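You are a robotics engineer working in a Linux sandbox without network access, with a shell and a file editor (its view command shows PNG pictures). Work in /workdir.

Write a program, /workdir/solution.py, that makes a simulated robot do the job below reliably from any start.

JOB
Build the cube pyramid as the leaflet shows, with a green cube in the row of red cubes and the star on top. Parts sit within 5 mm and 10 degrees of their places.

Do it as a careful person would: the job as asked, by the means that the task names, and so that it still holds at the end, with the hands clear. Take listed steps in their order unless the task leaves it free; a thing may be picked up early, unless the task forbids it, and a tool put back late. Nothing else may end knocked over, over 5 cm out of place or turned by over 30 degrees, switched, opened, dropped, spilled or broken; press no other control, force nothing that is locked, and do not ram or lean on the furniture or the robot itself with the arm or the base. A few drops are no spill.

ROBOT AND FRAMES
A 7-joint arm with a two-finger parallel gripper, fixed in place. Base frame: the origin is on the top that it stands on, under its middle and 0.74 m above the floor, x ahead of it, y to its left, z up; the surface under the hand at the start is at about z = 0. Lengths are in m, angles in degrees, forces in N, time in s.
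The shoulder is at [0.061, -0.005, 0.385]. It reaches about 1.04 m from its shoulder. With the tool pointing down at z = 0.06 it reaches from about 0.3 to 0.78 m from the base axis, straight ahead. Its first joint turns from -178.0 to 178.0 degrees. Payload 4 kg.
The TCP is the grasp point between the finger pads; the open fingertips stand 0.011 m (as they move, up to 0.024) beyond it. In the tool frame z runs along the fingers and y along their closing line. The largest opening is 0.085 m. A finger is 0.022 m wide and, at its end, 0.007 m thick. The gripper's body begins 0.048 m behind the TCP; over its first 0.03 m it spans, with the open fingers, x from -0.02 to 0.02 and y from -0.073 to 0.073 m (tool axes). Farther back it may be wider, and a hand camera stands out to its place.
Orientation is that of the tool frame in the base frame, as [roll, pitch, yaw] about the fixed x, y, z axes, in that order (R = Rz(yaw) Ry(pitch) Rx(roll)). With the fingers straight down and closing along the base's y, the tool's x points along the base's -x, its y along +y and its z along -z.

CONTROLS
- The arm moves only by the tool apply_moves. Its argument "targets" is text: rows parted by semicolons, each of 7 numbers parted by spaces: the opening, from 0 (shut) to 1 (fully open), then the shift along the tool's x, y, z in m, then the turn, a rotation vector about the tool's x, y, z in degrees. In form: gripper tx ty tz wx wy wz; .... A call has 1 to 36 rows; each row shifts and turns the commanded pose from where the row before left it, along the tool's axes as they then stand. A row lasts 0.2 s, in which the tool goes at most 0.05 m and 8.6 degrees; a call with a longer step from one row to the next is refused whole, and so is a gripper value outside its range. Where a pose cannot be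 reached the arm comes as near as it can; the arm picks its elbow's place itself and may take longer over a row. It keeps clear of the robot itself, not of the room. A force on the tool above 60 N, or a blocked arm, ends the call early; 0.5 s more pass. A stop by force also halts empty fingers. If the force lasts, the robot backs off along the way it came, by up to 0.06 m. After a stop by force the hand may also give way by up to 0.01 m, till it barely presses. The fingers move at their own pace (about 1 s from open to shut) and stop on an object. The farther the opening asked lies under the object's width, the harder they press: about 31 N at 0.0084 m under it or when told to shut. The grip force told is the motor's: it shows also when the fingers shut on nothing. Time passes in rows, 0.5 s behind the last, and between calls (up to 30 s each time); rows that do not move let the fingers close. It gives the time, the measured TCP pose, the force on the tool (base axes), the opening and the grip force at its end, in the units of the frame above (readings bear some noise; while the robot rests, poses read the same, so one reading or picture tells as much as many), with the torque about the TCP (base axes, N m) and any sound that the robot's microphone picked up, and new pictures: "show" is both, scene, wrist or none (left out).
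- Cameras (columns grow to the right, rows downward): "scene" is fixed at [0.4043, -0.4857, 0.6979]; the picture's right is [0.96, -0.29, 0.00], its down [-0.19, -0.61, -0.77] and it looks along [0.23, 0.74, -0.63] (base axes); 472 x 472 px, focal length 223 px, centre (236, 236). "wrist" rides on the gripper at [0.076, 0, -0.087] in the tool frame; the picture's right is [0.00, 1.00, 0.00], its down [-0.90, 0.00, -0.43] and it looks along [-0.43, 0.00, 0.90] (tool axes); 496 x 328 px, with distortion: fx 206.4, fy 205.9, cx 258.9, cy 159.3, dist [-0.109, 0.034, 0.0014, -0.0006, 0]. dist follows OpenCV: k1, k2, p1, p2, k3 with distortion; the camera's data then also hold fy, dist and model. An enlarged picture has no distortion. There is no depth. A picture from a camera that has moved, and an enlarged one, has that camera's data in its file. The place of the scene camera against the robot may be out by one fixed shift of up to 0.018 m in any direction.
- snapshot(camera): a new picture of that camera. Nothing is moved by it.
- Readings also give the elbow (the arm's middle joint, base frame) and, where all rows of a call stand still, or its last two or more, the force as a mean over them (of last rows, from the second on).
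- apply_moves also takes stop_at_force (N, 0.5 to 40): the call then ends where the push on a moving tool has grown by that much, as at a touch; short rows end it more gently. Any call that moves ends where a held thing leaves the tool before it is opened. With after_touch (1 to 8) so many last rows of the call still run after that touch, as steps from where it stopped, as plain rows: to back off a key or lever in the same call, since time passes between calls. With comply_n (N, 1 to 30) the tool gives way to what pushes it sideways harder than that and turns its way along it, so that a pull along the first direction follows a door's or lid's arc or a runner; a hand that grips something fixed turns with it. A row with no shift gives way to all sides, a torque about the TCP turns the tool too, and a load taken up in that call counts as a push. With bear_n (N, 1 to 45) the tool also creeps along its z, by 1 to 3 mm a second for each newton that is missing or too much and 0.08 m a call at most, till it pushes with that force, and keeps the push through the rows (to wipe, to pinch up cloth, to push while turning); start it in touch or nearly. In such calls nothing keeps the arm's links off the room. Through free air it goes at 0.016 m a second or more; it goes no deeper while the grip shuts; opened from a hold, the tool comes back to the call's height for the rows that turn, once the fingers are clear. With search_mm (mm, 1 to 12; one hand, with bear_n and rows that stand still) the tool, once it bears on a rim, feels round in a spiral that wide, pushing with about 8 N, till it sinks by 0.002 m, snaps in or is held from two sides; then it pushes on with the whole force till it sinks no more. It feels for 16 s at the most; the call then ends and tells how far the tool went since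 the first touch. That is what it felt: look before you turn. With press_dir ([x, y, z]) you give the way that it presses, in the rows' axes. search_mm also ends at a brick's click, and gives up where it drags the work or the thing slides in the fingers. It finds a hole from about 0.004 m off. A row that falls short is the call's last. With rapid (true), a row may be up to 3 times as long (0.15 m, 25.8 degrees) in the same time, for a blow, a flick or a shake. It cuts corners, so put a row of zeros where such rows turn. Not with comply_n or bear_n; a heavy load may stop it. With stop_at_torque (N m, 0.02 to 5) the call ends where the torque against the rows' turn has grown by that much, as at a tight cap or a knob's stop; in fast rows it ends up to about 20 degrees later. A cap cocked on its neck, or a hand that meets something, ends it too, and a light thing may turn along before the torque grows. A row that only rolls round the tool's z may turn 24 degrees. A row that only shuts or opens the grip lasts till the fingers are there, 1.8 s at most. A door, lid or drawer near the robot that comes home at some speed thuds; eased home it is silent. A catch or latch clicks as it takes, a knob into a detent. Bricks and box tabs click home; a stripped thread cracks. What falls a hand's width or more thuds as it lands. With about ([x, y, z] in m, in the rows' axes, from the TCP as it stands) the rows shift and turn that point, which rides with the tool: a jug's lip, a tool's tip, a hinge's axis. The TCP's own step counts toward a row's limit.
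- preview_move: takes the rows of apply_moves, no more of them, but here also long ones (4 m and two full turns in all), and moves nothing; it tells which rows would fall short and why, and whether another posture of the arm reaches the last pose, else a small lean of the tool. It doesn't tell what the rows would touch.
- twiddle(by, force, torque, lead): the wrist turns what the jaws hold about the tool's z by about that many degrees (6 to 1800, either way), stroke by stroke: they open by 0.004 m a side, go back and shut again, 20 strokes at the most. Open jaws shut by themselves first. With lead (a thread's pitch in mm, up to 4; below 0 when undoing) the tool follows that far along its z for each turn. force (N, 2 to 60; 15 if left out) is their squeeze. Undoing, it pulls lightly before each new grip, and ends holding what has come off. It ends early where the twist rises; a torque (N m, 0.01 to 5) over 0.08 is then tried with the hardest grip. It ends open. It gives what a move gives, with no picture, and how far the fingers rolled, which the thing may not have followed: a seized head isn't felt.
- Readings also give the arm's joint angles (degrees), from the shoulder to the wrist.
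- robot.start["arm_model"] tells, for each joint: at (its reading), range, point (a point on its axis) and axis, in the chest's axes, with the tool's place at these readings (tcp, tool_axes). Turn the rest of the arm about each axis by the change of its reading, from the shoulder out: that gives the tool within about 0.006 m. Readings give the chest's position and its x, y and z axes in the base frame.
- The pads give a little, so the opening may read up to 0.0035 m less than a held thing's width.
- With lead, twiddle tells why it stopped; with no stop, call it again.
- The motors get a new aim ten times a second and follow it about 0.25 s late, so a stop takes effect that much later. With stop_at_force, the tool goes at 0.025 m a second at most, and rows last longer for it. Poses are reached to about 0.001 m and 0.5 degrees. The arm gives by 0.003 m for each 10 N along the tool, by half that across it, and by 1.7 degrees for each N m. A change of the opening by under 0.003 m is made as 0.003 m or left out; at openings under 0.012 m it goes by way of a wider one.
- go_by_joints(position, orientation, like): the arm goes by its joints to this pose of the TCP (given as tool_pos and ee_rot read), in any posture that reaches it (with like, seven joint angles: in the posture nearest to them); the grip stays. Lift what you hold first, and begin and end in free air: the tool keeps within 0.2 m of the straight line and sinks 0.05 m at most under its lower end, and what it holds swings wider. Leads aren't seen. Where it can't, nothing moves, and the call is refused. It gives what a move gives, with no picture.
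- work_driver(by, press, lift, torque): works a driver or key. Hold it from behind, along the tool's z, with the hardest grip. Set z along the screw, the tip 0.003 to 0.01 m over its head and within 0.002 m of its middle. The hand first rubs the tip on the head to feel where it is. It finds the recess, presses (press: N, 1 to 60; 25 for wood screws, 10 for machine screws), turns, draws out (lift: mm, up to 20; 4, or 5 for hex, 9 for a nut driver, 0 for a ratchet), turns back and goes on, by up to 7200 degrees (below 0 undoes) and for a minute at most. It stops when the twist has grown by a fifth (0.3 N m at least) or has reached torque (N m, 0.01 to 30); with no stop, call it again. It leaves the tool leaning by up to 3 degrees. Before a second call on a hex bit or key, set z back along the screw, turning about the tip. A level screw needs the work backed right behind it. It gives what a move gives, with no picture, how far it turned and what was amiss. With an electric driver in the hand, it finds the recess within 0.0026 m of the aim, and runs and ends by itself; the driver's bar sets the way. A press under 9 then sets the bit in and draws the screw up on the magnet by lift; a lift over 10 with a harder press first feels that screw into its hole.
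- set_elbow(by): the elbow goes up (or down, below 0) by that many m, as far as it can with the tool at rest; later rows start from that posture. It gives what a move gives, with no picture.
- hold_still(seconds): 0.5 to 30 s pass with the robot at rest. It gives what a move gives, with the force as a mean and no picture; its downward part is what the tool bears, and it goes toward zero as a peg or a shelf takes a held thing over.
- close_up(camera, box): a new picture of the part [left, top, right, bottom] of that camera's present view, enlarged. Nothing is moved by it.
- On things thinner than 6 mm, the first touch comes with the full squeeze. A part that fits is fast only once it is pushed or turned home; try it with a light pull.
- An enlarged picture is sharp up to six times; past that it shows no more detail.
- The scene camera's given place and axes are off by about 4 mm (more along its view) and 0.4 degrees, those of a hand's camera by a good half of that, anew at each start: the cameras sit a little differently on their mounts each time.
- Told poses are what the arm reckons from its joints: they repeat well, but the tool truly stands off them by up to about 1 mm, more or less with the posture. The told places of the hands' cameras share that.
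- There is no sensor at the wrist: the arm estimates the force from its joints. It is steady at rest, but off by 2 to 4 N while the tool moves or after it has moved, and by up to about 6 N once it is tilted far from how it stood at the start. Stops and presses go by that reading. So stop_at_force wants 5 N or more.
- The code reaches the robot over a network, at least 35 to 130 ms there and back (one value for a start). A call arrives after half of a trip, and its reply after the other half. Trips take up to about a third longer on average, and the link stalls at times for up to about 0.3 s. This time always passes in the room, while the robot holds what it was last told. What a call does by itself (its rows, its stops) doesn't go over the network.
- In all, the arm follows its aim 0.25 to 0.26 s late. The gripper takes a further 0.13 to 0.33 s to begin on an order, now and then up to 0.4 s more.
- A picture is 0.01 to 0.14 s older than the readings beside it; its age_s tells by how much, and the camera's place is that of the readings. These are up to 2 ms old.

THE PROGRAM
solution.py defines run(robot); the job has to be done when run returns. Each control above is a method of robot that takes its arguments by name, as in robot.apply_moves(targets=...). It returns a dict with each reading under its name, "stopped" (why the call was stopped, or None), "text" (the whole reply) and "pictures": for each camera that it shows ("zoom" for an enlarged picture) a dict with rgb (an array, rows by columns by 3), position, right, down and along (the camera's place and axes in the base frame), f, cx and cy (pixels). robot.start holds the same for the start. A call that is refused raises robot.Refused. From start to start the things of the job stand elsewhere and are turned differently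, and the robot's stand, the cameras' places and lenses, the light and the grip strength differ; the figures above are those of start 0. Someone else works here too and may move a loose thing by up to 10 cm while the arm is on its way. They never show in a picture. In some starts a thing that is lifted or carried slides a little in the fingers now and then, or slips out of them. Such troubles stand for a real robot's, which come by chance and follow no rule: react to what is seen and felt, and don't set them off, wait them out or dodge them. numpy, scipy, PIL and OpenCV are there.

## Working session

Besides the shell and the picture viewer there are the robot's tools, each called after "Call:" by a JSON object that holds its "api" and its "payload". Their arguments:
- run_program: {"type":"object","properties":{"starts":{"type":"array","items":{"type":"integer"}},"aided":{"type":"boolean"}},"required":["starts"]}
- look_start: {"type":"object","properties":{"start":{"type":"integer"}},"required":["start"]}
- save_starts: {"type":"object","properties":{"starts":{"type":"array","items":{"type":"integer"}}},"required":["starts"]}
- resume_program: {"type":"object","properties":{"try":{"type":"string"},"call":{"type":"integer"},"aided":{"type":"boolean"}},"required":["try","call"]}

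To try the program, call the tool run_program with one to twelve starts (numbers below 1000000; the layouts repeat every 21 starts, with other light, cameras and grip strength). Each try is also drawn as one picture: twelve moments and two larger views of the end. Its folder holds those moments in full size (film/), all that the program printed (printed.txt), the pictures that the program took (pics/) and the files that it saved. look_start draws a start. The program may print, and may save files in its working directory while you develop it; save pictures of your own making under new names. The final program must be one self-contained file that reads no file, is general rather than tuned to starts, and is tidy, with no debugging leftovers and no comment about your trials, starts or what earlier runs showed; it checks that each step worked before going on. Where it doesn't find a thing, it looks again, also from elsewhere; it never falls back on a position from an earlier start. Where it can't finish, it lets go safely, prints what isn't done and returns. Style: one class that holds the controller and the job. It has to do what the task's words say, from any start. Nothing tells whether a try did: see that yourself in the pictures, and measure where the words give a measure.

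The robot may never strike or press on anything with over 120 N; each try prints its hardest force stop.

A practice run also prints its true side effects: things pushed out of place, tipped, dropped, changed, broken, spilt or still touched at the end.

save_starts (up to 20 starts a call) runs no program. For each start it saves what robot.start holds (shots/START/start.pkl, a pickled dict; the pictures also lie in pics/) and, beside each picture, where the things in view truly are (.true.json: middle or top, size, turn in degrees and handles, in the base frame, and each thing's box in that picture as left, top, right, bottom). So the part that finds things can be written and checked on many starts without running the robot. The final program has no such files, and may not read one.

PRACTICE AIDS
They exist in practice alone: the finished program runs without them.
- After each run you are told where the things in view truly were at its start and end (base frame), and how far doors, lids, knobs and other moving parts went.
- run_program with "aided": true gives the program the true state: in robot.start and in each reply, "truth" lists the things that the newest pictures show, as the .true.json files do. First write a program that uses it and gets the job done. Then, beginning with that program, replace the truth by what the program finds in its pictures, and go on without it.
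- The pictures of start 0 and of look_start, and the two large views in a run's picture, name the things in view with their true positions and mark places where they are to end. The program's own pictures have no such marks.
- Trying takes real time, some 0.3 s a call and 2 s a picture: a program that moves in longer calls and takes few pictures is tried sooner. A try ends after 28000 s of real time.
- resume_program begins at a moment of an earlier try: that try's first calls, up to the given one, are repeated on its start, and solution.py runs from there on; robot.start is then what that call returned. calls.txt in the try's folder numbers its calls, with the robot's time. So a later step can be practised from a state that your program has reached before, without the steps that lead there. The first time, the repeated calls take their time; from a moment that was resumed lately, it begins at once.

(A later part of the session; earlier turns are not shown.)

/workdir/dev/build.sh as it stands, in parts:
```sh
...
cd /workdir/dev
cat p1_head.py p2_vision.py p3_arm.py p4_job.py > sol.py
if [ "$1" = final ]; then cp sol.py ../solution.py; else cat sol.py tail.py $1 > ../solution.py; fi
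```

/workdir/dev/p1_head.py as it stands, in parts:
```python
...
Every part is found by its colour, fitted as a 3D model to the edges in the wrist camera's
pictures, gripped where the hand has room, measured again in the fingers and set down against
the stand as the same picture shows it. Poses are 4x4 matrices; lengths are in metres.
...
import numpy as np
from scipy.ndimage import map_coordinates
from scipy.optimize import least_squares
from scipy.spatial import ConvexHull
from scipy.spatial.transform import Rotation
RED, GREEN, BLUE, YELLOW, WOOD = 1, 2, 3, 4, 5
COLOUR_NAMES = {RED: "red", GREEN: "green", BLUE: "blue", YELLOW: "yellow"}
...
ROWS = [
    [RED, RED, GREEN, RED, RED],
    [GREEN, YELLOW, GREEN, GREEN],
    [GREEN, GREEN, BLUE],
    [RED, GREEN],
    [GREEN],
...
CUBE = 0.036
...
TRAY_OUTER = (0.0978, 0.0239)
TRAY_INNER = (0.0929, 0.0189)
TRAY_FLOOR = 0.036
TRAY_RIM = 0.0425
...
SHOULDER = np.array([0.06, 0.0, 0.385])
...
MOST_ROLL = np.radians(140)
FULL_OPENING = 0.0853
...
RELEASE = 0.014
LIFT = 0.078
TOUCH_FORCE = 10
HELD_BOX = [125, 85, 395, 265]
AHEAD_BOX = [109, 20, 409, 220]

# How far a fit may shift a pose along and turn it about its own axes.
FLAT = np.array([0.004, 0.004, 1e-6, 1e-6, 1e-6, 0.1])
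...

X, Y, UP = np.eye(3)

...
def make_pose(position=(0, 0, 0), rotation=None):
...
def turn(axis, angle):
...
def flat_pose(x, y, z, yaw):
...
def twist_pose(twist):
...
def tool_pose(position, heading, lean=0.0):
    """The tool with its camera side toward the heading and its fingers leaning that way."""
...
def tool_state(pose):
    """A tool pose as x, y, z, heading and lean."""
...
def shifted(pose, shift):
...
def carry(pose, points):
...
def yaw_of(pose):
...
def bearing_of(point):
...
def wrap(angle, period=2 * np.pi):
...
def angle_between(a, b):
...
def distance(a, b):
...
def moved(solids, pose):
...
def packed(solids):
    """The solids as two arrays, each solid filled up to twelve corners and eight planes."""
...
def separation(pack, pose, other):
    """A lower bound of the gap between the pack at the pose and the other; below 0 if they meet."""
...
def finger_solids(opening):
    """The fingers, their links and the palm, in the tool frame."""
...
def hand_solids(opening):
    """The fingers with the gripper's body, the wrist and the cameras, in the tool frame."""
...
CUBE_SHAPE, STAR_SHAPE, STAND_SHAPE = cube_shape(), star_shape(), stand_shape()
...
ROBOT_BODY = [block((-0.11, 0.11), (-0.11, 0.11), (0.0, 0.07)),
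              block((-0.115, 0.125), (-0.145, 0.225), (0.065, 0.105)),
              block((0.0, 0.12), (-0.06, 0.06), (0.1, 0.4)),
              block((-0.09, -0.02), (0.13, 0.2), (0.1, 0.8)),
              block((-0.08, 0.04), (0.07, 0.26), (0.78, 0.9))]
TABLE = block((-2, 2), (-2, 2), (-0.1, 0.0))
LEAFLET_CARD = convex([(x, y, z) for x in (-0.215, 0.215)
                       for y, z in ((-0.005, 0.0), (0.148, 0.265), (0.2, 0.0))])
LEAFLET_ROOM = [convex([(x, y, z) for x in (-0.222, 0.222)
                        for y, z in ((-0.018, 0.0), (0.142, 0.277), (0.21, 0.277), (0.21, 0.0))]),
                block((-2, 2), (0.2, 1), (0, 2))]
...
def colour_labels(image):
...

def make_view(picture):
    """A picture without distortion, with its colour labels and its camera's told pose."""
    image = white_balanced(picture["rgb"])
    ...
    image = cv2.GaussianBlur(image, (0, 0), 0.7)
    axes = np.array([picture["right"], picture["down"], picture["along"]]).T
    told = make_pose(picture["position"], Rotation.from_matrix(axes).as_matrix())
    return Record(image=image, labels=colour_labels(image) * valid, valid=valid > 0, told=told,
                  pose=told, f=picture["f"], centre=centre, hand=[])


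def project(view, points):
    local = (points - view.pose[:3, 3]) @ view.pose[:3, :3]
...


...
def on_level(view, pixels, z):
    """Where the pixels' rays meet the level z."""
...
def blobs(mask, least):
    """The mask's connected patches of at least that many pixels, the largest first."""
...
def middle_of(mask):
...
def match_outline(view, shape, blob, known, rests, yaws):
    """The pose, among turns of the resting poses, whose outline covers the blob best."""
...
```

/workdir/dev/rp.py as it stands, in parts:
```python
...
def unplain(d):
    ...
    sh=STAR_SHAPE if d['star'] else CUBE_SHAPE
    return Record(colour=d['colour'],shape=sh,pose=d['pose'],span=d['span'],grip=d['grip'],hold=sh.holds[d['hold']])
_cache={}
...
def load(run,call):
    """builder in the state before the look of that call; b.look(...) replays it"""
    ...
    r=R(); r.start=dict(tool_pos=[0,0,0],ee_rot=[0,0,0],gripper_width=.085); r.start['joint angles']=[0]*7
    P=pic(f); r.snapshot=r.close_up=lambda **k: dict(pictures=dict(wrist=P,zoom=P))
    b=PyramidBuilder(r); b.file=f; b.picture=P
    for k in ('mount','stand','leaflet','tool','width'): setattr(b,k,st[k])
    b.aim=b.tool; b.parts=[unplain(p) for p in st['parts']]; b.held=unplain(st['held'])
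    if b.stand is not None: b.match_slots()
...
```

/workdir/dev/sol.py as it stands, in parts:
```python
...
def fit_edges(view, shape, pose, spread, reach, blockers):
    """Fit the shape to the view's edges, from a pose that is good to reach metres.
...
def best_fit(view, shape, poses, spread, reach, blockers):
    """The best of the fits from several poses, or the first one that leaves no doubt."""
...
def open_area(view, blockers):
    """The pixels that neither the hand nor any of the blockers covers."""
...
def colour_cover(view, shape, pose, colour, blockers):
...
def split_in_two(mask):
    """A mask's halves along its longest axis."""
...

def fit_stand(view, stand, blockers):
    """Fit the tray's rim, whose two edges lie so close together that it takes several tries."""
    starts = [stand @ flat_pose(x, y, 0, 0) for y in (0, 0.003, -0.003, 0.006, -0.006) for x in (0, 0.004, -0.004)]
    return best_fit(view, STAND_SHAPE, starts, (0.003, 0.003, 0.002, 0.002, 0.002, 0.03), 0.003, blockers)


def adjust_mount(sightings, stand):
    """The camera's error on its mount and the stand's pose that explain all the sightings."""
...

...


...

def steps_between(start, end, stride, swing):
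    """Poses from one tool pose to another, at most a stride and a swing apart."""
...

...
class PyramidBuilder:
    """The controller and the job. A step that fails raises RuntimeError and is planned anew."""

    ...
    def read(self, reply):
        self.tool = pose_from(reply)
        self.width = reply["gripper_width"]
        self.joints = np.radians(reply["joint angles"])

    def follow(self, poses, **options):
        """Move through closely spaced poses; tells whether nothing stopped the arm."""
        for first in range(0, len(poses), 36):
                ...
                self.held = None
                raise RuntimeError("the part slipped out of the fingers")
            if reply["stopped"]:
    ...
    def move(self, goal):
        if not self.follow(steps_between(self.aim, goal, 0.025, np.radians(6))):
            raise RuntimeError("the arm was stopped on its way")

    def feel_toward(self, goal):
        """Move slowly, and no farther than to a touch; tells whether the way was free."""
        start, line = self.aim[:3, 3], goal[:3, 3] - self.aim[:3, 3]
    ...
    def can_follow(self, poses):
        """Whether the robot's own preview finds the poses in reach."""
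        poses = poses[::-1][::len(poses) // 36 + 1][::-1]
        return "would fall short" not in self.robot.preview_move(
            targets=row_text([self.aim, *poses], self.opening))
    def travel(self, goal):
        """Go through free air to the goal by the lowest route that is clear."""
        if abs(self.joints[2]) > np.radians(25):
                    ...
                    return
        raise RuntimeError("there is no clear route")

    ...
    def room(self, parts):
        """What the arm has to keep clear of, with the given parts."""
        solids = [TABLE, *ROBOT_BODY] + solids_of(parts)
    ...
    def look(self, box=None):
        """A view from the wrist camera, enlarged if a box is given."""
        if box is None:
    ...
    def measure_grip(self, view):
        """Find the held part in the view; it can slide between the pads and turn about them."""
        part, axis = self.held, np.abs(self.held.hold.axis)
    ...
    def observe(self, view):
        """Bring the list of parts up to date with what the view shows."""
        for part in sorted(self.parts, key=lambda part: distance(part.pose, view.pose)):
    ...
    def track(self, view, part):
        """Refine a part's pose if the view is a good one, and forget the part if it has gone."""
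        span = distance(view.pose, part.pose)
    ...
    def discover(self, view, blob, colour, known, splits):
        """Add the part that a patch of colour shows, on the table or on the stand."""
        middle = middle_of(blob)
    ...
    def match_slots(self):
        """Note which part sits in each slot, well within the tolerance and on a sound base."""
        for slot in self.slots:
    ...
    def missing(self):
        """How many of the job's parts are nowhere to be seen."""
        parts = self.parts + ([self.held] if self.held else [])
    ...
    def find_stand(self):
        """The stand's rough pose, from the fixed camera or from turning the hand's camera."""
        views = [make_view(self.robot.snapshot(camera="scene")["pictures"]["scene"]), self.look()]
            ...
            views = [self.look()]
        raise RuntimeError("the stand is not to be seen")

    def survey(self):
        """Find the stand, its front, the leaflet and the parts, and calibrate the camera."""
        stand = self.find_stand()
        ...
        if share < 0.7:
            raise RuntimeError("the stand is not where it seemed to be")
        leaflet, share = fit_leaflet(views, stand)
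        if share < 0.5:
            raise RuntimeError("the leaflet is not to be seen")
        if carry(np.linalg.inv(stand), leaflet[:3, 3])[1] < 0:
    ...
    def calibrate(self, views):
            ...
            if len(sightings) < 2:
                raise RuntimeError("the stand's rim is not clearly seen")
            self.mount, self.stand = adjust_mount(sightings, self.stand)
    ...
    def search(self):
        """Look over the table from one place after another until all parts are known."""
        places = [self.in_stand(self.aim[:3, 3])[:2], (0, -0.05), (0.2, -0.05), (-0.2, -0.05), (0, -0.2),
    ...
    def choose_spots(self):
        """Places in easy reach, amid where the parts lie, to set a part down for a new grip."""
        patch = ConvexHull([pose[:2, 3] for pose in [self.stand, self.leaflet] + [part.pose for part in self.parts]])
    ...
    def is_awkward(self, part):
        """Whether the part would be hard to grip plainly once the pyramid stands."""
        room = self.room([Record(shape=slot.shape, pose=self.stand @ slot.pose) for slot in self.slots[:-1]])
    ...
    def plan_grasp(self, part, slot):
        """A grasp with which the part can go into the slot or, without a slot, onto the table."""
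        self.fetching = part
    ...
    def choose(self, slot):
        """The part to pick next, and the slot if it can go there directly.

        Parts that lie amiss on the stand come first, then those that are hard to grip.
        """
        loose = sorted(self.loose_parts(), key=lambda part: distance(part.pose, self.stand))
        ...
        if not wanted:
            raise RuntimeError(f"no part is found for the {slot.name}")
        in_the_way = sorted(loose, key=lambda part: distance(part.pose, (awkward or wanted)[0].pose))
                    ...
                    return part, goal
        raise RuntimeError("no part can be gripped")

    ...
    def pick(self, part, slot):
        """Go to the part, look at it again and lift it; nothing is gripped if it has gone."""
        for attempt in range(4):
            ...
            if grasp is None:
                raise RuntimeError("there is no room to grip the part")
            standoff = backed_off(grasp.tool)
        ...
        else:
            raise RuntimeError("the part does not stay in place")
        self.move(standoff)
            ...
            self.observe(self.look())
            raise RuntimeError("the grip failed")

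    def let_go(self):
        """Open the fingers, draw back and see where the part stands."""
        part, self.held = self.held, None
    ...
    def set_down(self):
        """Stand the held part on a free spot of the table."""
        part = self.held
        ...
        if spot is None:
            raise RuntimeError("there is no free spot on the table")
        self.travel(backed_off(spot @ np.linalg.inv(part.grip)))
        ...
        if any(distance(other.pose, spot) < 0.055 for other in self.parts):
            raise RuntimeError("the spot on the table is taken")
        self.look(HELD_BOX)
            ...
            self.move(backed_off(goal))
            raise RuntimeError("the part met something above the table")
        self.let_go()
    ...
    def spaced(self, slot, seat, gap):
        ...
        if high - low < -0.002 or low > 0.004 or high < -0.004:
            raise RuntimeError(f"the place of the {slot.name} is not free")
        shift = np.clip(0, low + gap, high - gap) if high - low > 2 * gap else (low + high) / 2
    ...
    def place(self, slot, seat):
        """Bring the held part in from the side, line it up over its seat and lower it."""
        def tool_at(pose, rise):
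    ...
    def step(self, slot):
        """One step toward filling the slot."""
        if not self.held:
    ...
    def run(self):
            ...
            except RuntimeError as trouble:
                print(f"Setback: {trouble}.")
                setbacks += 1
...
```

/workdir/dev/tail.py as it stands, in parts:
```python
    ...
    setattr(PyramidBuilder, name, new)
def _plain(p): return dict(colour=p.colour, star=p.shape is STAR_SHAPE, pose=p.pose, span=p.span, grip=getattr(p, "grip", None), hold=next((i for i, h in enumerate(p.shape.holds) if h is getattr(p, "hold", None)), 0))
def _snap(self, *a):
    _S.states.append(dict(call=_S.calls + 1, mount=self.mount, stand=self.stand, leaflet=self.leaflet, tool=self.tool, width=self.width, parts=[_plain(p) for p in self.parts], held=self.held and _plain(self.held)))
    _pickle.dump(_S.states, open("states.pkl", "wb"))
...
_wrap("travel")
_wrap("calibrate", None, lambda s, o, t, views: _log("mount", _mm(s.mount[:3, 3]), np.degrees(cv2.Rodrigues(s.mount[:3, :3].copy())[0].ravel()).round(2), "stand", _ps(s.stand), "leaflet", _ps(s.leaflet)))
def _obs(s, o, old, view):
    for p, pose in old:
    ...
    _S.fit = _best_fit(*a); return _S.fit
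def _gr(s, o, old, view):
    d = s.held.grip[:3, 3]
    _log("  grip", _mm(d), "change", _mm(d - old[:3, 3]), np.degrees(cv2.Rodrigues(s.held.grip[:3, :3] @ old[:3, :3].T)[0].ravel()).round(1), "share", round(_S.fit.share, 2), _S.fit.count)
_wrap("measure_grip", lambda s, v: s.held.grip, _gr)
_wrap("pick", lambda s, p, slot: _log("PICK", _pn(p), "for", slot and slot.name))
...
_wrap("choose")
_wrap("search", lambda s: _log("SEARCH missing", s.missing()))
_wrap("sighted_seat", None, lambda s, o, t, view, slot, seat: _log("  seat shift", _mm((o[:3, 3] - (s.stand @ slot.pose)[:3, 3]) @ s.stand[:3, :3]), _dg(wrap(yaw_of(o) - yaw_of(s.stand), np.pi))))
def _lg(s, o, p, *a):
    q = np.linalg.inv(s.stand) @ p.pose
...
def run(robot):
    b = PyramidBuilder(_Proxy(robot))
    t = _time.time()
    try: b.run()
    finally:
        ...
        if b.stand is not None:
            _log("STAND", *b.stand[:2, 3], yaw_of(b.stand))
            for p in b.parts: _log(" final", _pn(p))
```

View /workdir/dev/a.png

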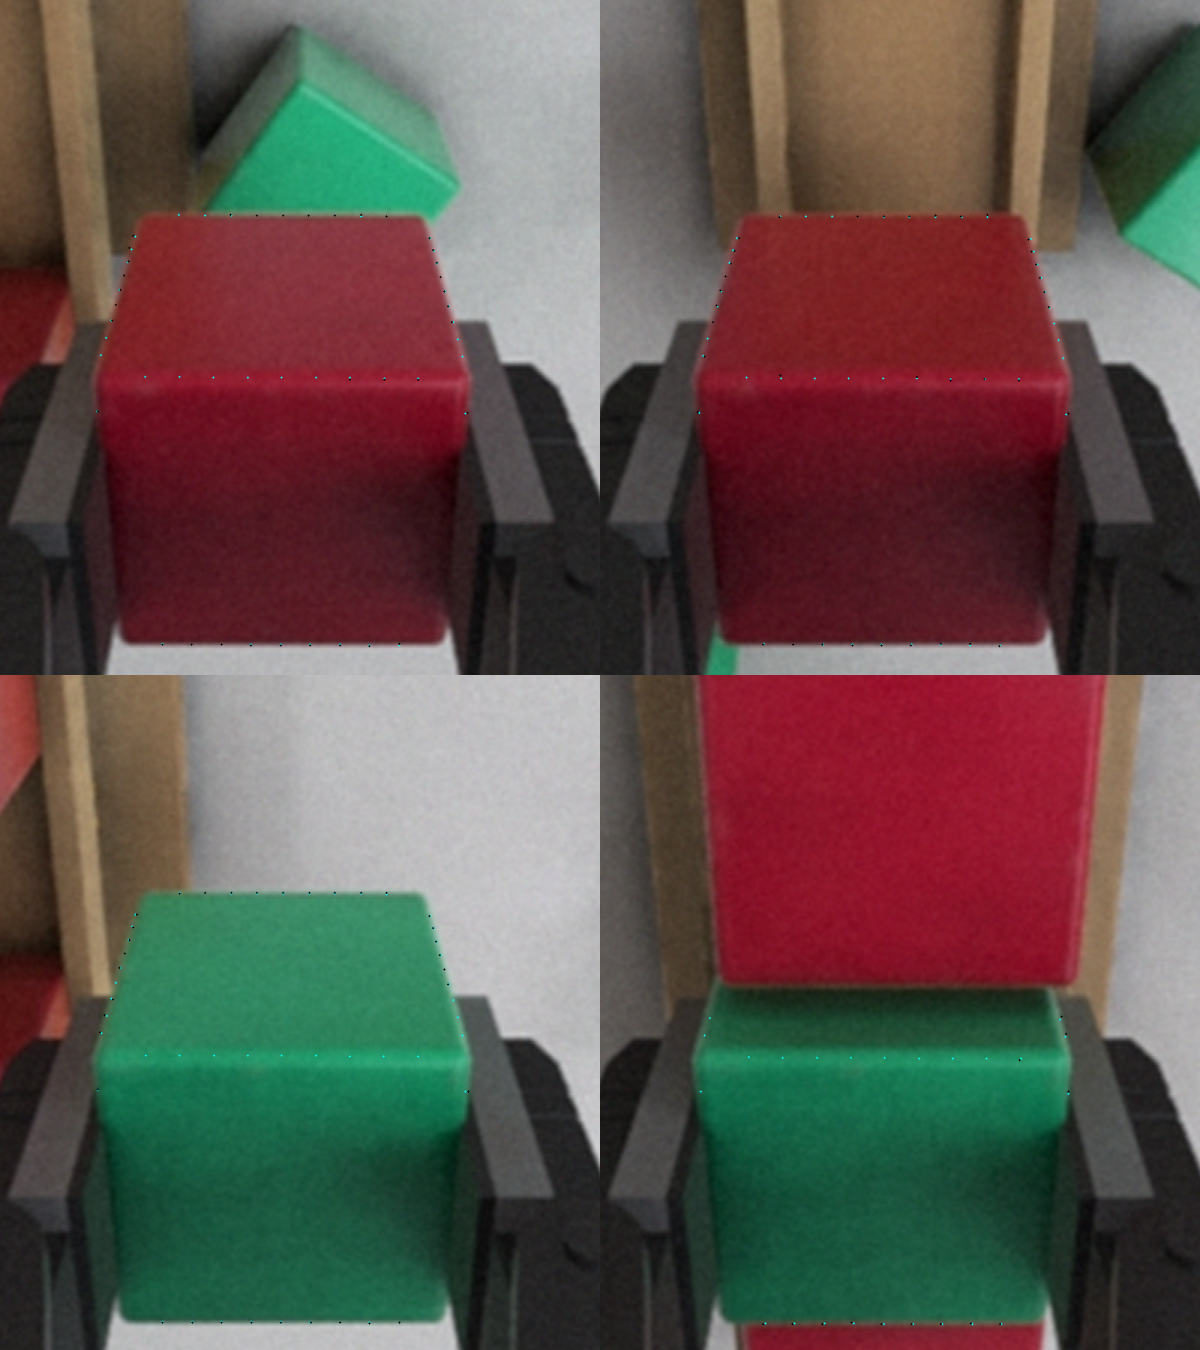

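```bash
cd /workdir/dev; mkdir -p old; cp p1_head.py p2_vision.py p3_arm.py p4_job.py tail.py old/
python3 - <<'E'
import re
s=open('p1_head.py').read()
s=s.replace("from scipy.ndimage import map_coordinates\nfrom scipy.optimize import least_squares\n","from scipy.linalg import block_diag\nfrom scipy.ndimage import map_coordinates\n")
a=s.index("# How far a fit may shift"); b=s.index("X, Y, UP =")
s=s[:a]+'''# Where a close fit is tried after a jam: along and across the row, in mm.
NUDGES = [(0, 0), (0.7, 0), (-0.7, 0), (0, 0.6), (0, -0.6), (1.4, 0), (-1.4, 0),
          (0.7, 0.6), (-0.7, -0.6), (0.7, -0.6), (-0.7, 0.6), (0, 1.2), (0, -1.2)]

# How far a pose may be off, along and about its own axes.
FLAT = np.array([0.004, 0.004, 0, 0, 0, 0.1])
FREE = np.array([0.004, 0.004, 0.004, 0.15, 0.15, 0.15])
MOUNT_ERROR = np.array([0.0016, 0.0016, 0.0022, 0.003, 0.003, 0.003])
READING_ERROR = np.array([0.0001, 0.0001, 0.0006, 0.001, 0.001, 0.0006])
POSTURE_ERROR = np.array([0.0003, 0.0003, 0, 0, 0, 0.001])

'''+s[b:]
s=s.replace('''    """A picture without distortion, with its colour labels and its camera's told pose."""''','''    """A picture without distortion, with its colour labels and its camera's pose."""''')
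a=s.index('''    axes = np.array([picture["right"]'''); b=s.index("def project(")
s=s[:a]+'''    return Record(image=image, labels=colour_labels(image) * valid, valid=valid > 0,
                  pose=camera_pose(picture), f=picture["f"], centre=centre, hand=[])


'''+s[b:]
s=s.replace('''def make_view(picture):''','''def camera_pose(picture):
    axes = np.array([picture["right"], picture["down"], picture["along"]]).T
    return make_pose(picture["position"], Rotation.from_matrix(axes).as_matrix())


def make_view(picture):''')
open('p1_head.py','w').write(s)

s=open('p2_vision.py').read()
a=s.index("def adjust_mount")
s=s[:a]+'''def edge_misses(view, fit, pose):
    """How far a fit's points, put at the pose, lie from the edges found, in standard errors."""
    pixels = ((project(view, carry(pose, fit.points)) - fit.places) * fit.normals).sum(1)
    return pixels * np.sqrt(fit.weights) * distance(view.pose, pose) / view.f / 0.0006


def kalman_step(misses, covariance):
    """The likeliest values that bring misses(values) to zero, and their new covariance."""
    zero = np.zeros(len(covariance))
    slope = np.array([misses(zero + 1e-5 * step) - misses(zero) for step in np.eye(len(zero))]).T / 1e-5
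    gain = np.linalg.solve(slope @ covariance @ slope.T + np.eye(len(slope)), slope @ covariance).T
    return -gain @ misses(zero), covariance - gain @ slope @ covariance
'''
s=s.replace("(0.003, 0.003, 0.002, 0.002, 0.002, 0.03), 0.003, blockers)","(0.003, 0.003, 0.002, 0.002, 0.002, 0.03), 0.003, blockers)")
open('p2_vision.py','w').write(s)
E
cat > p4_job.py <<'E'


class PyramidBuilder:
    """The controller and the job. A step that fails raises RuntimeError and is planned anew."""

    def __init__(self, robot):
        self.robot = robot
        self.slots = pyramid_slots()
        self.stand = None
        self.leaflet = None
        self.spots = []
        self.parts = []
        self.held = None
        self.opening = FULL_OPENING
        self.read(robot.start)
        self.aim = self.tool
        self.mount = np.linalg.inv(self.tool) @ camera_pose(robot.start["pictures"]["wrist"])
        self.doubt = np.diag(np.r_[MOUNT_ERROR, FLAT] ** 2)

    # Moving

    def read(self, reply):
        self.tool = pose_from(reply)
        self.width = reply["gripper_width"]
        self.joints = np.radians(reply["joint angles"])

    def follow(self, poses, **options):
        """Move through closely spaced poses; tells whether nothing stopped the arm."""
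        for first in range(0, len(poses), 36):
            batch = poses[first:first + 36]
            reply = self.robot.apply_moves(targets=row_text([self.aim, *batch], self.opening), **options)
            self.read(reply)
            self.aim = self.tool if reply["stopped"] else batch[-1]
            if self.held and self.width < self.held.hold.width - 0.006:
                self.held = None
                raise RuntimeError("the part slipped out of the fingers")
            if reply["stopped"]:
                return False
        return True

    def move(self, goal):
        """Move in a straight line and come to rest."""
        if not self.follow(steps_between(self.aim, goal, 0.025, np.radians(6)) + [goal, goal]):
            raise RuntimeError("the arm was stopped on its way")

    def feel_toward(self, goal):
        """Move slowly, and no farther than to a touch; tells whether the way was free."""
        start, line = self.aim[:3, 3], goal[:3, 3] - self.aim[:3, 3]
        stride = np.clip(np.linalg.norm(line) / 6, 0.002, 0.005)
        if self.follow(steps_between(self.aim, goal, stride, np.radians(2)), stop_at_force=TOUCH_FORCE):
            return True
        self.aim = make_pose(start + line * ((self.tool[:3, 3] - start) @ line) / (line @ line), goal[:3, :3])
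        return False

    def settle(self, goal, tolerance):
        """Creep up on the goal until the held part's foot is within the tolerance sideways."""
        foot = carry(self.held.grip, -self.held.shape.height / 2 * UP)
        for attempt in range(10):
            miss = carry(goal, foot) - carry(self.tool, foot)
            if np.linalg.norm(miss[:2]) < tolerance * (1 + attempt / 6) and abs(miss[2]) < 0.001:
                return
            lead = carry(self.aim, foot) + (0.7 if attempt else 1) * miss - carry(goal, foot)
            self.move(shifted(goal, np.clip(lead, -0.002, 0.002)))

    def set_opening(self, opening):
        self.opening = opening
        self.follow([self.aim])

    def can_follow(self, poses):
        """Whether the robot's own preview finds the poses in reach."""
        poses = poses[::-1][::len(poses) // 36 + 1][::-1]
        return "would fall short" not in self.robot.preview_move(
            targets=row_text([self.aim, *poses], self.opening))

    def travel(self, goal):
        """Go through free air to the goal by the lowest route that is clear."""
        start, end = tool_state(self.aim), tool_state(goal)
        roll = self.joints[6] + wrap(wrist_roll(self.aim) - self.joints[6])
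        end[3] = start[3] + wrap(end[3] - wrist_roll(goal)) - wrap(start[3] - roll) + wrist_roll(goal) - roll
        hand, room = self.hand(), self.room(self.parts)
        ends = [(pose, clearance(pose, hand, room) - 0.003) for pose in (self.aim, goal)]
        for route in routes(start, end):
            if all(clearance(pose, hand, room) > min(0.015, *(gap + 0.2 * distance(pose, at) for at, gap in ends))
                   for pose in poses_along(route, 0.02, np.radians(5))):
                poses = poses_along(route, 0.04, np.radians(8)) + [goal, goal]
                if self.can_follow(poses):
                    if not self.follow(poses) or distance(self.tool, goal) > 0.006:
                        raise RuntimeError("the arm was stopped on its way")
                    return
        raise RuntimeError("there is no clear route")

    def hand(self):
        if self.held:
            return packed(hand_solids(self.width) + moved(self.held.shape.solids, self.held.grip))
        return packed(hand_solids(self.width) + finger_solids(self.opening))

    def room(self, parts):
        """What the arm has to keep clear of, with the given parts."""
        solids = [TABLE, *ROBOT_BODY] + solids_of(parts)
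        if self.leaflet is not None:
            solids += moved(LEAFLET_ROOM, self.leaflet) + moved(STAND_SHAPE.solids, self.stand)
        return packed(solids)

    # Seeing

    def look(self, box=None):
        """A view from the wrist camera, enlarged if a box is given."""
        if box is None:
            view = make_view(self.robot.snapshot(camera="wrist")["pictures"]["wrist"])
        else:
            view = make_view(self.robot.close_up(camera="wrist", box=box)["pictures"]["zoom"])
        view.tool, view.pose = self.tool, self.tool @ self.mount
        view.hand = moved(finger_solids(self.width), self.tool)
        if self.held:
            self.measure_grip(view, box is not None)
            view.hand += moved(self.held.shape.solids, self.tool @ self.held.grip)
        return view

    def fuse(self, view, fit, spread, pose=None):
        """Correct the camera's mount and the stand's pose by the edges of a fit.

        The fit is of the stand, or of a held part that is at the pose to within the spread; the
        part's corrected pose is returned.
        """
        def model(values):
            mount, stand = self.mount @ twist_pose(values[:6]), self.stand @ twist_pose(values[6:12])
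            view.pose = view.tool @ mount
            return mount, stand, (stand if pose is None else pose) @ twist_pose(values[12:])

        values, doubt = kalman_step(lambda values: edge_misses(view, fit, model(values)[2]),
                                    block_diag(self.doubt, np.diag(spread ** 2)))
        self.doubt = doubt[:12, :12]
        self.mount, self.stand, pose = model(values)
        return pose

    def measure_grip(self, view, enlarged):
        """Find the held part in the view; it can slide between the pads and turn about them."""
        part, axis = self.held, np.abs(self.held.hold.axis)
        blockers = solids_of(self.parts)
        slides = sorted(itertools.product((0, 1, -1, 2, -2), (0, -1, 1, -2, -3, -4), (0, 1, -1, 2, -2)),
                        key=lambda slide: np.abs(slide).sum())
        starts = (shifted(self.tool @ part.grip, 0.004 * (x * self.tool[:3, 0] + z * UP))
                  @ twist_pose(np.r_[0, 0, 0, 0.2 * angle * axis]) for x, z, angle in slides)
        fit = best_fit(view, part.shape, starts, np.r_[0.003 - 0.0023 * axis, 0.008 + 0.09 * axis], 0.003, blockers)
        if fit.share < 0.5 or fit.count < 25:
            return
        gripped = self.tool @ part.gripped
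        slide = np.linalg.inv(gripped) @ fit.pose
        if abs(slide[2, 3]) > 0.0025 or angle_between(gripped, fit.pose) > np.radians(4.5):
            part.gripped = np.linalg.inv(self.tool) @ fit.pose
            part.grip, part.slid = part.gripped, True
        elif enlarged:
            spread = np.r_[0.003 - 0.0028 * axis, 0.004 + 0.02 * part.slid * axis]
            spread[2] = 0.002 if part.slid else 0.0006
            part.grip = np.linalg.inv(self.tool) @ self.fuse(view, fit, spread, gripped)

    def sight_stand(self, view):
        """Follow the tray's rim, which seems to shift a little with the arm's posture."""
        fit = fit_edges(view, STAND_SHAPE, self.stand, (0.001, 0.001, 0.001, 0, 0, 0.005), 0.002,
                        solids_of(self.parts))
        if fit.share > 0.7 and fit.count > 12:
            self.doubt[6:, 6:] += np.diag(POSTURE_ERROR ** 2)
            self.fuse(view, fit, READING_ERROR)

    def scenery(self):
        return ROBOT_BODY + moved([LEAFLET_CARD], self.leaflet) + moved(STAND_SHAPE.solids, self.stand)

    def observe(self, view):
        """Bring the list of parts up to date with what the view shows."""
        for part in sorted(self.parts, key=lambda part: distance(part.pose, view.pose)):
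            self.track(view, part)
        clear = open_area(view, moved([LEAFLET_CARD], self.leaflet))
        least = 0.15 * (CUBE * view.f / view.pose[2, 3]) ** 2
        for colour in COLOUR_NAMES:
            known = clear & open_area(view, solids_of([part for part in self.parts if part.colour == colour]))
            for blob in blobs((view.labels == colour) & known, least)[:12]:
                self.discover(view, blob, colour, known & (blob | (view.labels == 0)), 2)
        self.match_slots()

    def fit_part(self, view, shape, pose, reach, blockers):
        """Fit a part as standing level, unless a tilted or raised pose fits far better."""
        levels = [shape.height / 2] + [slot.pose[2, 3] for slot in self.slots if slot.shape is shape]
        level = min(levels, key=lambda z: abs(z - pose[2, 3]))
        flat = Record(share=-1.0)
        if abs(level - pose[2, 3]) < 0.01 and pose[2, 2] > 0.9:
            flat = fit_edges(view, shape, flat_pose(*pose[:2, 3], level, yaw_of(pose)), FLAT, reach, blockers)
        if flat.share > 0.65:
            return flat
        free = fit_edges(view, shape, pose, FREE, reach, blockers)
        free.pose = righted(shape, free.pose)
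        clearly = angle_between(free.pose, flat_pose(0, 0, 0, yaw_of(free.pose))) > np.radians(8)
        return free if flat.share < 0 or (free.share > 0.8 and (clearly or flat.share < 0.4)) else flat

    def track(self, view, part):
        """Refine a part's pose if the view is a good one, and forget the part if it has gone."""
        span = distance(view.pose, part.pose)
        if span > max(0.28, 0.9 * part.span):
            return
        blockers = self.scenery() + solids_of(without(self.parts, part))
        sight, cover = colour_cover(view, part.shape, part.pose, part.colour, blockers)
        if any(part is slot.part for slot in self.slots):
            if sight < 0.5 or (cover > 0.6 and not self.over_tray(view.tool[:3, 3])):
                return
        elif sight < 0.35:
            return
        fit = self.fit_part(view, part.shape, part.pose, 0.001 + 0.008 * part.span, blockers)
        if fit.share > 0.65 and colour_cover(view, part.shape, fit.pose, part.colour, blockers)[1] > 0.5:
            if fit.count > 20:
                part.pose, part.span = fit.pose, span
        elif cover < 0.3 or (sight > 0.8 and fit.share < 0.4):
            self.parts = without(self.parts, part)

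    def discover(self, view, blob, colour, known, splits):
        """Add the part that a patch of colour shows, on the table or on the stand."""
        middle = middle_of(blob)
        levels = [0.0] + [level for level in TRAY_FLOOR + CUBE * np.arange(len(ROWS) + 1)
                          if self.over_tray(on_level(view, middle, level + CUBE / 2)[0])
                          and level < max([TRAY_FLOOR] + [part.pose[2, 3] for part in self.parts]) + CUBE * 0.6]
        matches = []
        for shape in (CUBE_SHAPE, STAR_SHAPE) if colour == YELLOW else (CUBE_SHAPE,):
            for level, (index, rest) in itertools.product(levels, enumerate(shape.rests)):
                yaws = np.arange(0, 2 * np.pi / (1 if index else shape.symmetry), np.radians(10))
                share, pose = match_outline(view, shape, blob, known, [shifted(rest, level * UP)], yaws)
                matches.append((share - 0.05 * (level > 0) - 0.05 * (index > 0), shape, pose))
        share, shape, pose = max(matches, key=lambda match: match[0])
        if share > 0.62 and self.within_reach(pose):
            blockers = self.scenery() + solids_of(self.parts)
            span = distance(view.pose, pose)
            fit = self.fit_part(view, shape, pose, 0.002 + 0.006 * span, blockers)
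            sight, cover = colour_cover(view, shape, fit.pose, colour, blockers)
            apart = all(distance(fit.pose, part.pose) > 0.8 * CUBE for part in self.parts)
            if apart and sight > 0.4 and cover > 0.6 and (fit.share > 0.55 or share > 0.8):
                self.parts.append(Record(colour=colour, shape=shape, pose=fit.pose, span=span))
                return
        size = (CUBE * view.f / np.linalg.norm(on_level(view, middle, CUBE / 2)[0] - view.pose[:3, 3])) ** 2
        if splits and 1.5 * size < blob.sum() < 8 * size:
            for half in split_in_two(blob):
                self.discover(view, half, colour, known & (half | ~blob), splits - 1)

    def in_stand(self, point):
        return carry(np.linalg.inv(self.stand), point)

    def over_tray(self, point):
        return (np.abs(self.in_stand(point)[:2]) < np.add(TRAY_OUTER, 0.008)).all()

    def within_reach(self, pose):
        return (np.linalg.norm((pose[:3, 3] - SHOULDER)[:2]) < 1.02
                and carry(np.linalg.inv(self.leaflet), pose[:3, 3])[1] < 0.2)

    def match_slots(self):
        """Note which part sits in each slot, well within the tolerance and on a sound base."""
        for slot in self.slots:
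            seat = self.stand @ slot.pose
            slot.part = next((part for part in self.parts
                              if suits(part, slot) and all(below.part for below in slot.rests_on)
                              and distance(part.pose, seat) < (0.0046 if part is slot.part else 0.0036)
                              and any(angle_between(pose, seat) < np.radians(7)
                                      for pose in alike_poses(CUBE_SHAPE, part.pose))), None)

    def loose_parts(self):
        return without(self.parts, *(slot.part for slot in self.slots))

    def parts_amiss(self):
        """The parts that lie on the stand but not in a slot, the highest first."""
        return sorted((part for part in self.loose_parts()
                       if part.pose[2, 3] > TRAY_FLOOR and self.over_tray(part.pose[:3, 3])),
                      key=lambda part: -part.pose[2, 3])

    def missing(self):
        """How many of the job's parts are nowhere to be seen."""
        parts = self.parts + ([self.held] if self.held else [])
        return sum(sum(suits(part, slot) for part in parts) <= sum(suits(other, slot) for other in self.slots[:i])
                   for i, slot in enumerate(self.slots))

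    # Getting to know the room

    def find_stand(self):
        """The stand's rough pose, from the fixed camera or from turning the hand's camera."""
        views = [make_view(self.robot.snapshot(camera="scene")["pictures"]["scene"]), self.look()]
        bearing = bearing_of(self.aim[:3, 3])
        self.move(shifted(self.aim, max(0.0, 0.33 - self.aim[2, 3]) * UP))
        for roll in np.radians([120, 40, -40, -120, 0]):
            share, stand = max(map(spot_stand, views), key=lambda match: match[0])
            if share > 0.7:
                return stand
            self.travel(tool_pose((*(SHOULDER + 0.36 * turn("z", 0.7 * bearing) @ X)[:2], 0.36), bearing + roll))
            views = [self.look()]
        raise RuntimeError("the stand is not to be seen")

    def survey(self):
        """Find the stand, its front, the leaflet and the parts, and calibrate the camera."""
        stand = self.find_stand()
        bearing = bearing_of(stand[:3, 3])
        rolls = np.radians([105, 0, -105]) * np.sign(self.joints[6] or 1)
        views = []
        for roll in rolls:
            self.travel(tool_pose(stand[:3, 3] + 0.42 * UP, bearing + roll, 0.15))
            views.append(self.look())
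        share, stand = max(map(spot_stand, views), key=lambda match: match[0])
        if share < 0.7:
            raise RuntimeError("the stand is not where it seemed to be")
        leaflet, share = fit_leaflet(views, stand)
        if share < 0.5:
            raise RuntimeError("the leaflet is not to be seen")
        if carry(np.linalg.inv(stand), leaflet[:3, 3])[1] < 0:
            stand = stand @ flat_pose(0, 0, 0, np.pi)
        self.stand, self.leaflet = stand, leaflet
        self.calibrate(bearing + rolls[::-1])
        for view in views:
            view.pose = view.tool @ self.mount
            self.observe(view)
        self.search()
        self.choose_spots()

    def calibrate(self, headings):
        """Look at the tray's rim from close by, with the hand turned to each of the headings."""
        sightings = 0
        for heading, lean in zip(headings, (0.3, -0.1, 0.3)):
            self.travel(tool_pose(carry(self.stand, TRAY_RIM * UP), heading, lean) @ make_pose((-0.02, 0, -0.13)))
            view = self.look(AHEAD_BOX)
            fit = fit_stand(view, self.stand)
            if fit.share > 0.7:
                self.fuse(view, fit, READING_ERROR + POSTURE_ERROR)
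                sightings += 1
        if sightings < 2:
            raise RuntimeError("the stand's rim is not clearly seen")
        self.doubt[6:, 6:] += np.diag(4 * POSTURE_ERROR ** 2)

    def search(self):
        """Look over the table from one place after another until all parts are known."""
        places = [self.in_stand(self.aim[:3, 3])[:2], (0, -0.05), (0.2, -0.05), (-0.2, -0.05), (0, -0.2),
                  (0.35, 0), (-0.35, 0)]
        for (along, across), roll in itertools.product(places, np.radians([70, -70])):
            if not self.missing():
                return
            point = carry(self.stand, np.array([along, min(across, 0.08), 0.36])) - SHOULDER
            point[:2] *= np.clip(np.linalg.norm(point[:2]), 0.36, 0.62) / np.linalg.norm(point[:2])
            tool = tool_pose(SHOULDER + point, bearing_of(SHOULDER + point) + roll, 0.2)
            if clearance(tool, self.hand(), self.room(self.parts)) > 0.02:
                self.travel(tool)
                self.observe(self.look())

    def choose_spots(self):
        """Places in easy reach, amid where the parts lie, to set a part down for a new grip."""
        patch = ConvexHull([pose[:2, 3] for pose in [self.stand, self.leaflet] + [part.pose for part in self.parts]])
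        grid = carry(self.stand, np.array([(x, y, 0) for x in np.arange(-0.45, 0.46, 0.025)
                                           for y in np.arange(-0.3, 0.11, 0.025)]))
        self.spots = [spot for spot in grid
                      if (patch.equations @ np.r_[spot[:2], 1]).max() < 0.03
                      and 0.34 < np.linalg.norm((spot - SHOULDER)[:2]) < 0.65 and bearing_of(spot) < 1.3
                      and (np.abs(self.in_stand(spot)[:2]) > (0.19, 0.12)).any()]

    # Planning

    def seat_for(self, slot, part, grasp):
        """The slot's pose on the stand, turned so that the hand has room to set the part there."""
        seats = [seat for seat in alike_poses(slot.shape, slot.pose) if abs(seat[1, :3] @ grasp.hold.axis) > 0.9]
        tools = [(self.stand @ seat @ np.linalg.inv(grasp.grip), seat) for seat in seats]
        room = self.room(without(self.parts, part))
        for tool, seat in sorted(tools, key=lambda pair: abs(wrist_roll(pair[0]))):
            if (abs(wrist_roll(tool)) < MOST_ROLL and tool[2, 2] < -0.9
                    and has_room(tool, grasp.hold.width + RELEASE, room)):
                return seat
        return None

    def free_spot(self):
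        """An upright pose on the table, away from other parts, for the held part."""
        part, room = self.held, self.room(self.parts)

        def cost(spot):
            gap = min([0.11] + [np.linalg.norm((other.pose[:3, 3] - spot)[:2]) for other in self.parts])
            return np.linalg.norm(spot - self.aim[:3, 3]) - 20 * gap

        for spot, roll in itertools.product(sorted(self.spots, key=cost)[:30], np.radians([0, 45, -45, 90, -90])):
            pose = flat_pose(spot[0], spot[1], part.shape.height / 2, 0)
            pose = pose @ flat_pose(0, 0, 0, bearing_of(spot) + roll - tool_state(self.tool_for(pose))[3])
            if (has_room(self.tool_for(pose), part.hold.width + RELEASE, room)
                    and not self.is_awkward(Record(shape=part.shape, pose=pose))):
                return pose
        raise RuntimeError("there is no free spot on the table")

    def is_awkward(self, part):
        """Whether the part would be hard to grip plainly once the pyramid stands."""
        room = self.room([Record(shape=slot.shape, pose=self.stand @ slot.pose) for slot in self.slots[:-1]])
        return part.pose[2, 2] < 0.9 or not any(
            has_room(grasp.tool, grasp.opening, room) for grasp in grasp_choices(part, True))

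    def plan_grasp(self, part, slot):
        """A grasp with which the part can go into the slot or, without a slot, onto the table."""
        room = self.room(without(self.parts, part))
        table = packed([TABLE])
        for grasp in grasp_choices(part, slot is not None):
            if not has_room(grasp.tool, grasp.opening, room):
                continue
            grasp.grip = grip_of(grasp)
            if slot:
                usable = self.seat_for(slot, part, grasp) is not None
            else:
                upright = part.shape.rests[0] @ np.linalg.inv(grasp.grip)
                usable = upright[2, 2] < -0.2 and separation(packed(hand_solids(grasp.opening)), upright, table) > 0.002
            if usable:
                return grasp
        return None

    def choose(self, slot):
        """The part to pick next, and the slot if it can go there directly.

        Parts that lie amiss on the stand come first, then those that are hard to grip.
        """
        loose = sorted(self.loose_parts(), key=lambda part: distance(part.pose, self.stand))
        awkward = self.parts_amiss()[:1] or list(filter(self.is_awkward, loose))
        wanted = [part for part in loose if suits(part, slot)]
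        if not wanted and not awkward:
            raise RuntimeError(f"no part is found for the {slot.name}")
        in_the_way = sorted(loose, key=lambda part: distance(part.pose, (awkward or wanted)[0].pose))
        for parts in awkward, wanted, in_the_way:
            for goal, part in itertools.product((slot, None), parts):
                if (goal is None or suits(part, slot)) and self.plan_grasp(part, goal):
                    return part, goal
        raise RuntimeError("no part can be gripped")

    # Handling

    def pick(self, part, slot):
        """Go to the part, look at it again and lift it; nothing is gripped if it has gone."""
        for attempt in range(4):
            grasp = self.plan_grasp(part, slot)
            if grasp is None:
                raise RuntimeError("there is no room to grip the part")
            standoff = backed_off(grasp.tool)
            self.opening = grasp.opening
            if attempt and distance(standoff, self.aim) < 0.012 and angle_between(standoff, self.aim) < 0.2:
                break
            self.travel(standoff)
            self.observe(self.look())
            if not any(part is other for other in self.loose_parts()):
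                return
        else:
            raise RuntimeError("the part does not stay in place")
        lead = self.aim[:3, 3] - self.tool[:3, 3]
        self.move(shifted(standoff, lead))
        if abs(self.width - self.opening) > 0.004:
            self.set_opening(grasp.opening)
        self.feel_toward(shifted(grasp.tool, lead))
        if distance(self.tool, grasp.tool) < 0.003:
            self.set_opening(0.0)
            if abs(self.width - grasp.hold.width) < 0.0035:
                grasp.tool = make_pose(self.tool[:3, 3], grasp.tool[:3, :3])
                part.grip = part.gripped = grip_of(grasp)
                part.hold, part.slid = grasp.hold, False
                self.held, self.parts = part, without(self.parts, part)
            else:
                self.set_opening(grasp.opening)
        self.move(standoff)
        if not self.held:
            self.observe(self.look())
            raise RuntimeError("the grip failed")

    def tool_for(self, pose, rise=0.0):
        """The tool pose that holds the part that high above a pose."""
        return shifted(pose, rise * UP) @ np.linalg.inv(self.held.grip)

    def lower(self, pose, rise):
        """Take the held part straight down to that height above the pose; tells if it got there."""
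        level = self.tool_for(pose, rise)[2, 3]
        self.feel_toward(shifted(self.aim, (level - self.tool[2, 3]) * UP))
        return self.tool[2, 3] < level + 0.0022

    def let_go(self):
        """Open the fingers, draw back and see where the part stands."""
        part, self.held = self.held, None
        part.pose, part.span = righted(part.shape, self.tool @ part.grip), 0.25
        self.parts.append(part)
        self.set_opening(min(part.hold.width + RELEASE, FULL_OPENING))
        self.move(backed_off(self.aim))
        self.observe(self.look())

    def set_down(self):
        """Stand the held part on a free spot of the table."""
        spot = self.free_spot()
        self.travel(backed_off(self.tool_for(spot)))
        self.observe(self.look())
        if any(distance(other.pose, spot) < 0.055 for other in self.parts):
            raise RuntimeError("the spot on the table is taken")
        self.look(HELD_BOX)
        goal = self.tool_for(spot)
        self.move(backed_off(goal))
        self.feel_toward(goal)
        if self.tool[2, 3] > goal[2, 3] + 0.005:
            self.move(backed_off(goal))
            raise RuntimeError("the part met something above the table")
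        self.let_go()

    def spaced(self, slot, seat, gap):
        """The seat's place in the room, that far from its neighbours and the tray's ends."""
        if slot.shape is STAR_SHAPE:
            top, pose = slot.rests_on[0].part.pose, self.stand @ seat
            return flat_pose(*top[:2, 3], pose[2, 3], yaw_of(pose) + wrap(yaw_of(top) - yaw_of(pose), np.pi / 2))
        low, high = np.array([-1, 1]) * (TRAY_INNER[0] - CUBE / 2) - seat[0, 3]
        for part in self.parts:
            along, across, up = self.in_stand(part.pose[:3, 3]) - seat[:3, 3]
            if abs(up) < CUBE / 3 and abs(across) < CUBE / 2:
                low, high = (max(low, along + CUBE), high) if along < 0 else (low, min(high, along - CUBE))
        if high - low < -0.002 or low > 0.004 or high < -0.004:
            raise RuntimeError(f"the place of the {slot.name} is not free")
        shift = np.clip(0, low + gap, high - gap) if high - low > 2 * gap else (low + high) / 2
        return self.stand @ shifted(seat, shift * X)

    def look_at_seat(self, slot):
        """See the held part, the stand and the parts around the slot in one picture."""
        view = self.look(HELD_BOX)
        if not slot.rests_on:
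            self.sight_stand(view)
        self.observe(view)
        if not all(below.part for below in slot.rests_on):
            raise RuntimeError(f"the {slot.name} has no sound base")

    def insert(self, slot, seat):
        """Lower the held part into its close fit, trying a little to each side after a jam."""
        tolerance = 0.0004 if slot.shape is CUBE_SHAPE else 0.00025
        for along, across in NUDGES if slot.shape is STAR_SHAPE else np.fliplr(NUDGES):
            self.look_at_seat(slot)
            entry = shifted(self.spaced(slot, seat, 0.003), self.stand[:3, :2] @ (along, across) / 1000)
            self.settle(self.tool_for(entry, slot.lip + 0.003), tolerance)
            if self.lower(entry, slot.lip - 0.004):
                return
            self.move(shifted(self.aim, (self.tool_for(entry, slot.lip + 0.003)[2, 3] - self.aim[2, 3]) * UP))
        raise RuntimeError(f"the {slot.name} does not go into its place")

    def place(self, slot, seat):
        """Bring the held part in from the side, line it up over its seat and lower it."""
        hover = 0.015 + (CUBE if slot.shape is CUBE_SHAPE else slot.lip)
        side = np.sign(self.in_stand(self.aim[:3, 3])[1]) * Y
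        self.travel(self.tool_for(self.stand @ shifted(seat, 0.06 * side), hover))
        self.look_at_seat(slot)
        if self.seat_for(slot, self.held, self.held) is None:
            return
        self.move(self.tool_for(self.spaced(slot, seat, 0.003), hover))
        self.look_at_seat(slot)
        entry = self.spaced(slot, seat, 0.003)
        self.settle(self.tool_for(entry, hover), 0.0007)
        if not self.lower(entry, slot.lip + 0.003):
            raise RuntimeError(f"the {slot.name} met something above its place")
        if slot.lip:
            self.insert(slot, seat)
        goal = self.spaced(slot, seat, 0.001)
        if slot.shape is CUBE_SHAPE and distance(goal, entry) > 0.0005 or not slot.lip:
            self.settle(self.tool_for(goal, 0.0025), 0.0006)
        if not self.lower(goal, -0.001):
            self.lower(goal, -0.001)
        self.let_go()

    # The job

    def step(self, slot):
        """One step toward filling the slot."""
        if self.held:
            ready = suits(self.held, slot) and not self.parts_amiss()
            seat = self.seat_for(slot, self.held, self.held) if ready else None
            if seat is None:
                self.set_down()
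            else:
                self.place(slot, seat)
        else:
            self.search()
            self.pick(*self.choose(slot))

    def withdraw(self):
        """Draw the hand back from whatever it stands close to."""
        if distance(self.aim, self.tool) > 0.004:
            self.aim = self.tool
        if self.stand is not None and self.over_tray(self.aim[:3, 3]):
            self.follow(steps_between(self.aim, shifted(self.aim, 0.05 * UP), 0.02, 0.1))
        elif self.aim[2, 3] < 0.09:
            self.follow(steps_between(self.aim, backed_off(self.aim), 0.02, 0.1))

    def run(self):
        self.survey()
        setbacks = 0
        for _ in range(70):
            slot = next((slot for slot in self.slots if not slot.part), None)
            if slot is None:
                break
            try:
                self.step(slot)
            except RuntimeError as trouble:
                print(f"Setback: {trouble}.")
                setbacks += 1
                if setbacks > 4:
                    break
                self.withdraw()
        print([slot.name for slot in self.slots if not slot.part])


def run(robot):
    PyramidBuilder(robot).run()
E
python3 - <<'E'
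s=open('p3_arm.py').read()
s=s.replace('''def steps_between(''','''def has_room(tool, opening, room):
    """Whether the open hand can go in to the tool pose and out again."""
    hand = packed(hand_solids(opening))
    return all(clearance(backed_off(tool, rise), hand, room) > 0.002 + 0.05 * rise
               for rise in np.linspace(0, LIFT, 5))


def steps_between(''',1)
open('p3_arm.py','w').write(s)
s=open('p2_vision.py').read()
s=s.replace("def fit_stand(view, stand, blockers):","def fit_stand(view, stand):").replace("0.002, 0.002, 0.002, 0.03), 0.003, blockers)","0.002, 0.002, 0.002, 0.03), 0.003, [])")
open('p2_vision.py','w').write(s)
s=open('tail.py').read()
a=s.index('_wrap("calibrate"'); b=s.index("def _obs(")
s=s[:a]+'''def _cal(s): return f"mount {_mm((np.linalg.inv(_S.m0) @ s.mount)[:3, 3])} {_mm(cv2.Rodrigues((np.linalg.inv(_S.m0) @ s.mount)[:3, :3].copy())[0].ravel())} stand {_mm(s.stand[:2, 3])} {round(np.degrees(yaw_of(s.stand)), 2)}"
_wrap("fuse", None, lambda s, o, t, view, fit, spread, pose=None: pose is None and _log("  rim", round(fit.share, 2), fit.count, _cal(s)))
_wrap("calibrate", None, lambda s, o, t, h: _log("CAL", _cal(s), "leaflet", _ps(s.leaflet)))
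'''+s[b:]
s=s.replace("def _gr(s, o, old, view):","def _gr(s, o, old, view, big):").replace("lambda s, v: s.held.grip, _gr","lambda s, v, big: s.held.grip, _gr")
s=s.replace('''"share", round(_S.fit.share, 2), _S.fit.count)''','''"share", round(_S.fit.share, 2), _S.fit.count, "free", _mm((np.linalg.inv(s.tool) @ _S.fit.pose)[:3, 3]), _dg(angle_between(s.tool @ s.held.grip, _S.fit.pose)), "SLID" if s.held.slid else "")''')
a=s.index('_wrap("search"'); b=s.index("def _lg(")
s=s[:a]+'''_wrap("search", lambda s: s.missing() and _log("SEARCH missing", s.missing()))
def _low(s, o, t, pose, rise):
    q = np.linalg.inv(pose) @ s.tool @ s.held.grip
    _log("  lower", "ok" if o else "JAM", "to", _mm(rise), "at", _mm((s.tool @ s.held.grip)[:3, 3] - pose[:3, 3]), "in stand", _mm(s.in_stand((s.tool @ s.held.grip)[:3, 3])), "f", _S.last.get("contact_force"), _S.last.get("ft_torque"))
_wrap("lower", None, _low)
'''+s[b:]
s=s.replace("    t = _time.time()\n","    t = _time.time(); _S.m0 = b.mount\n").replace("mount=self.mount, stand","mount=self.mount, doubt=self.doubt.copy(), stand").replace('grip=getattr(p, "grip", None),','grip=getattr(p, "grip", None), gripped=getattr(p, "gripped", None), slid=getattr(p, "slid", False),')
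s=s.replace('''            _log("STAND", *b.stand[:2, 3], yaw_of(b.stand))''','''            _log("STAND", *b.stand[:2, 3], yaw_of(b.stand), _cal(b))''')
open('tail.py','w').write(s)
s=open('rp.py').read()
s=s.replace("grip=d['grip'],","grip=d['grip'],gripped=d.get('gripped',d['grip']),slid=d.get('slid',False),")
s=s.replace("    P=pic(f); r.snapshot","    P=pic(f); r.start['pictures']=dict(wrist=P); r.snapshot")
s=s.replace("    b.aim=b.tool;","    b.doubt=st.get('doubt',b.doubt).copy(); b.aim=b.tool;")
open('rp.py','w').write(s)
E
./build.sh; python3 -c "
from rp import *
NOM=make_pose((.0757,0,-.087),Rotation.from_matrix([[0,-0.9027,-0.4304],[1,0,0],[0,-0.4304,0.9027]]).as_matrix())
for c in (17,21,25,52,54):
    b=load('010',c); print(c,np.degrees(angle_between(b.tool@NOM,camera_pose(b.picture))).round(2))
"; python3 -m pyflakes sol.py 2>&1 | head
```

```text
17 0.11
21 0.16
25 0.13
52 0.1
54 0.14
python3.13: No module named pyflakes
```

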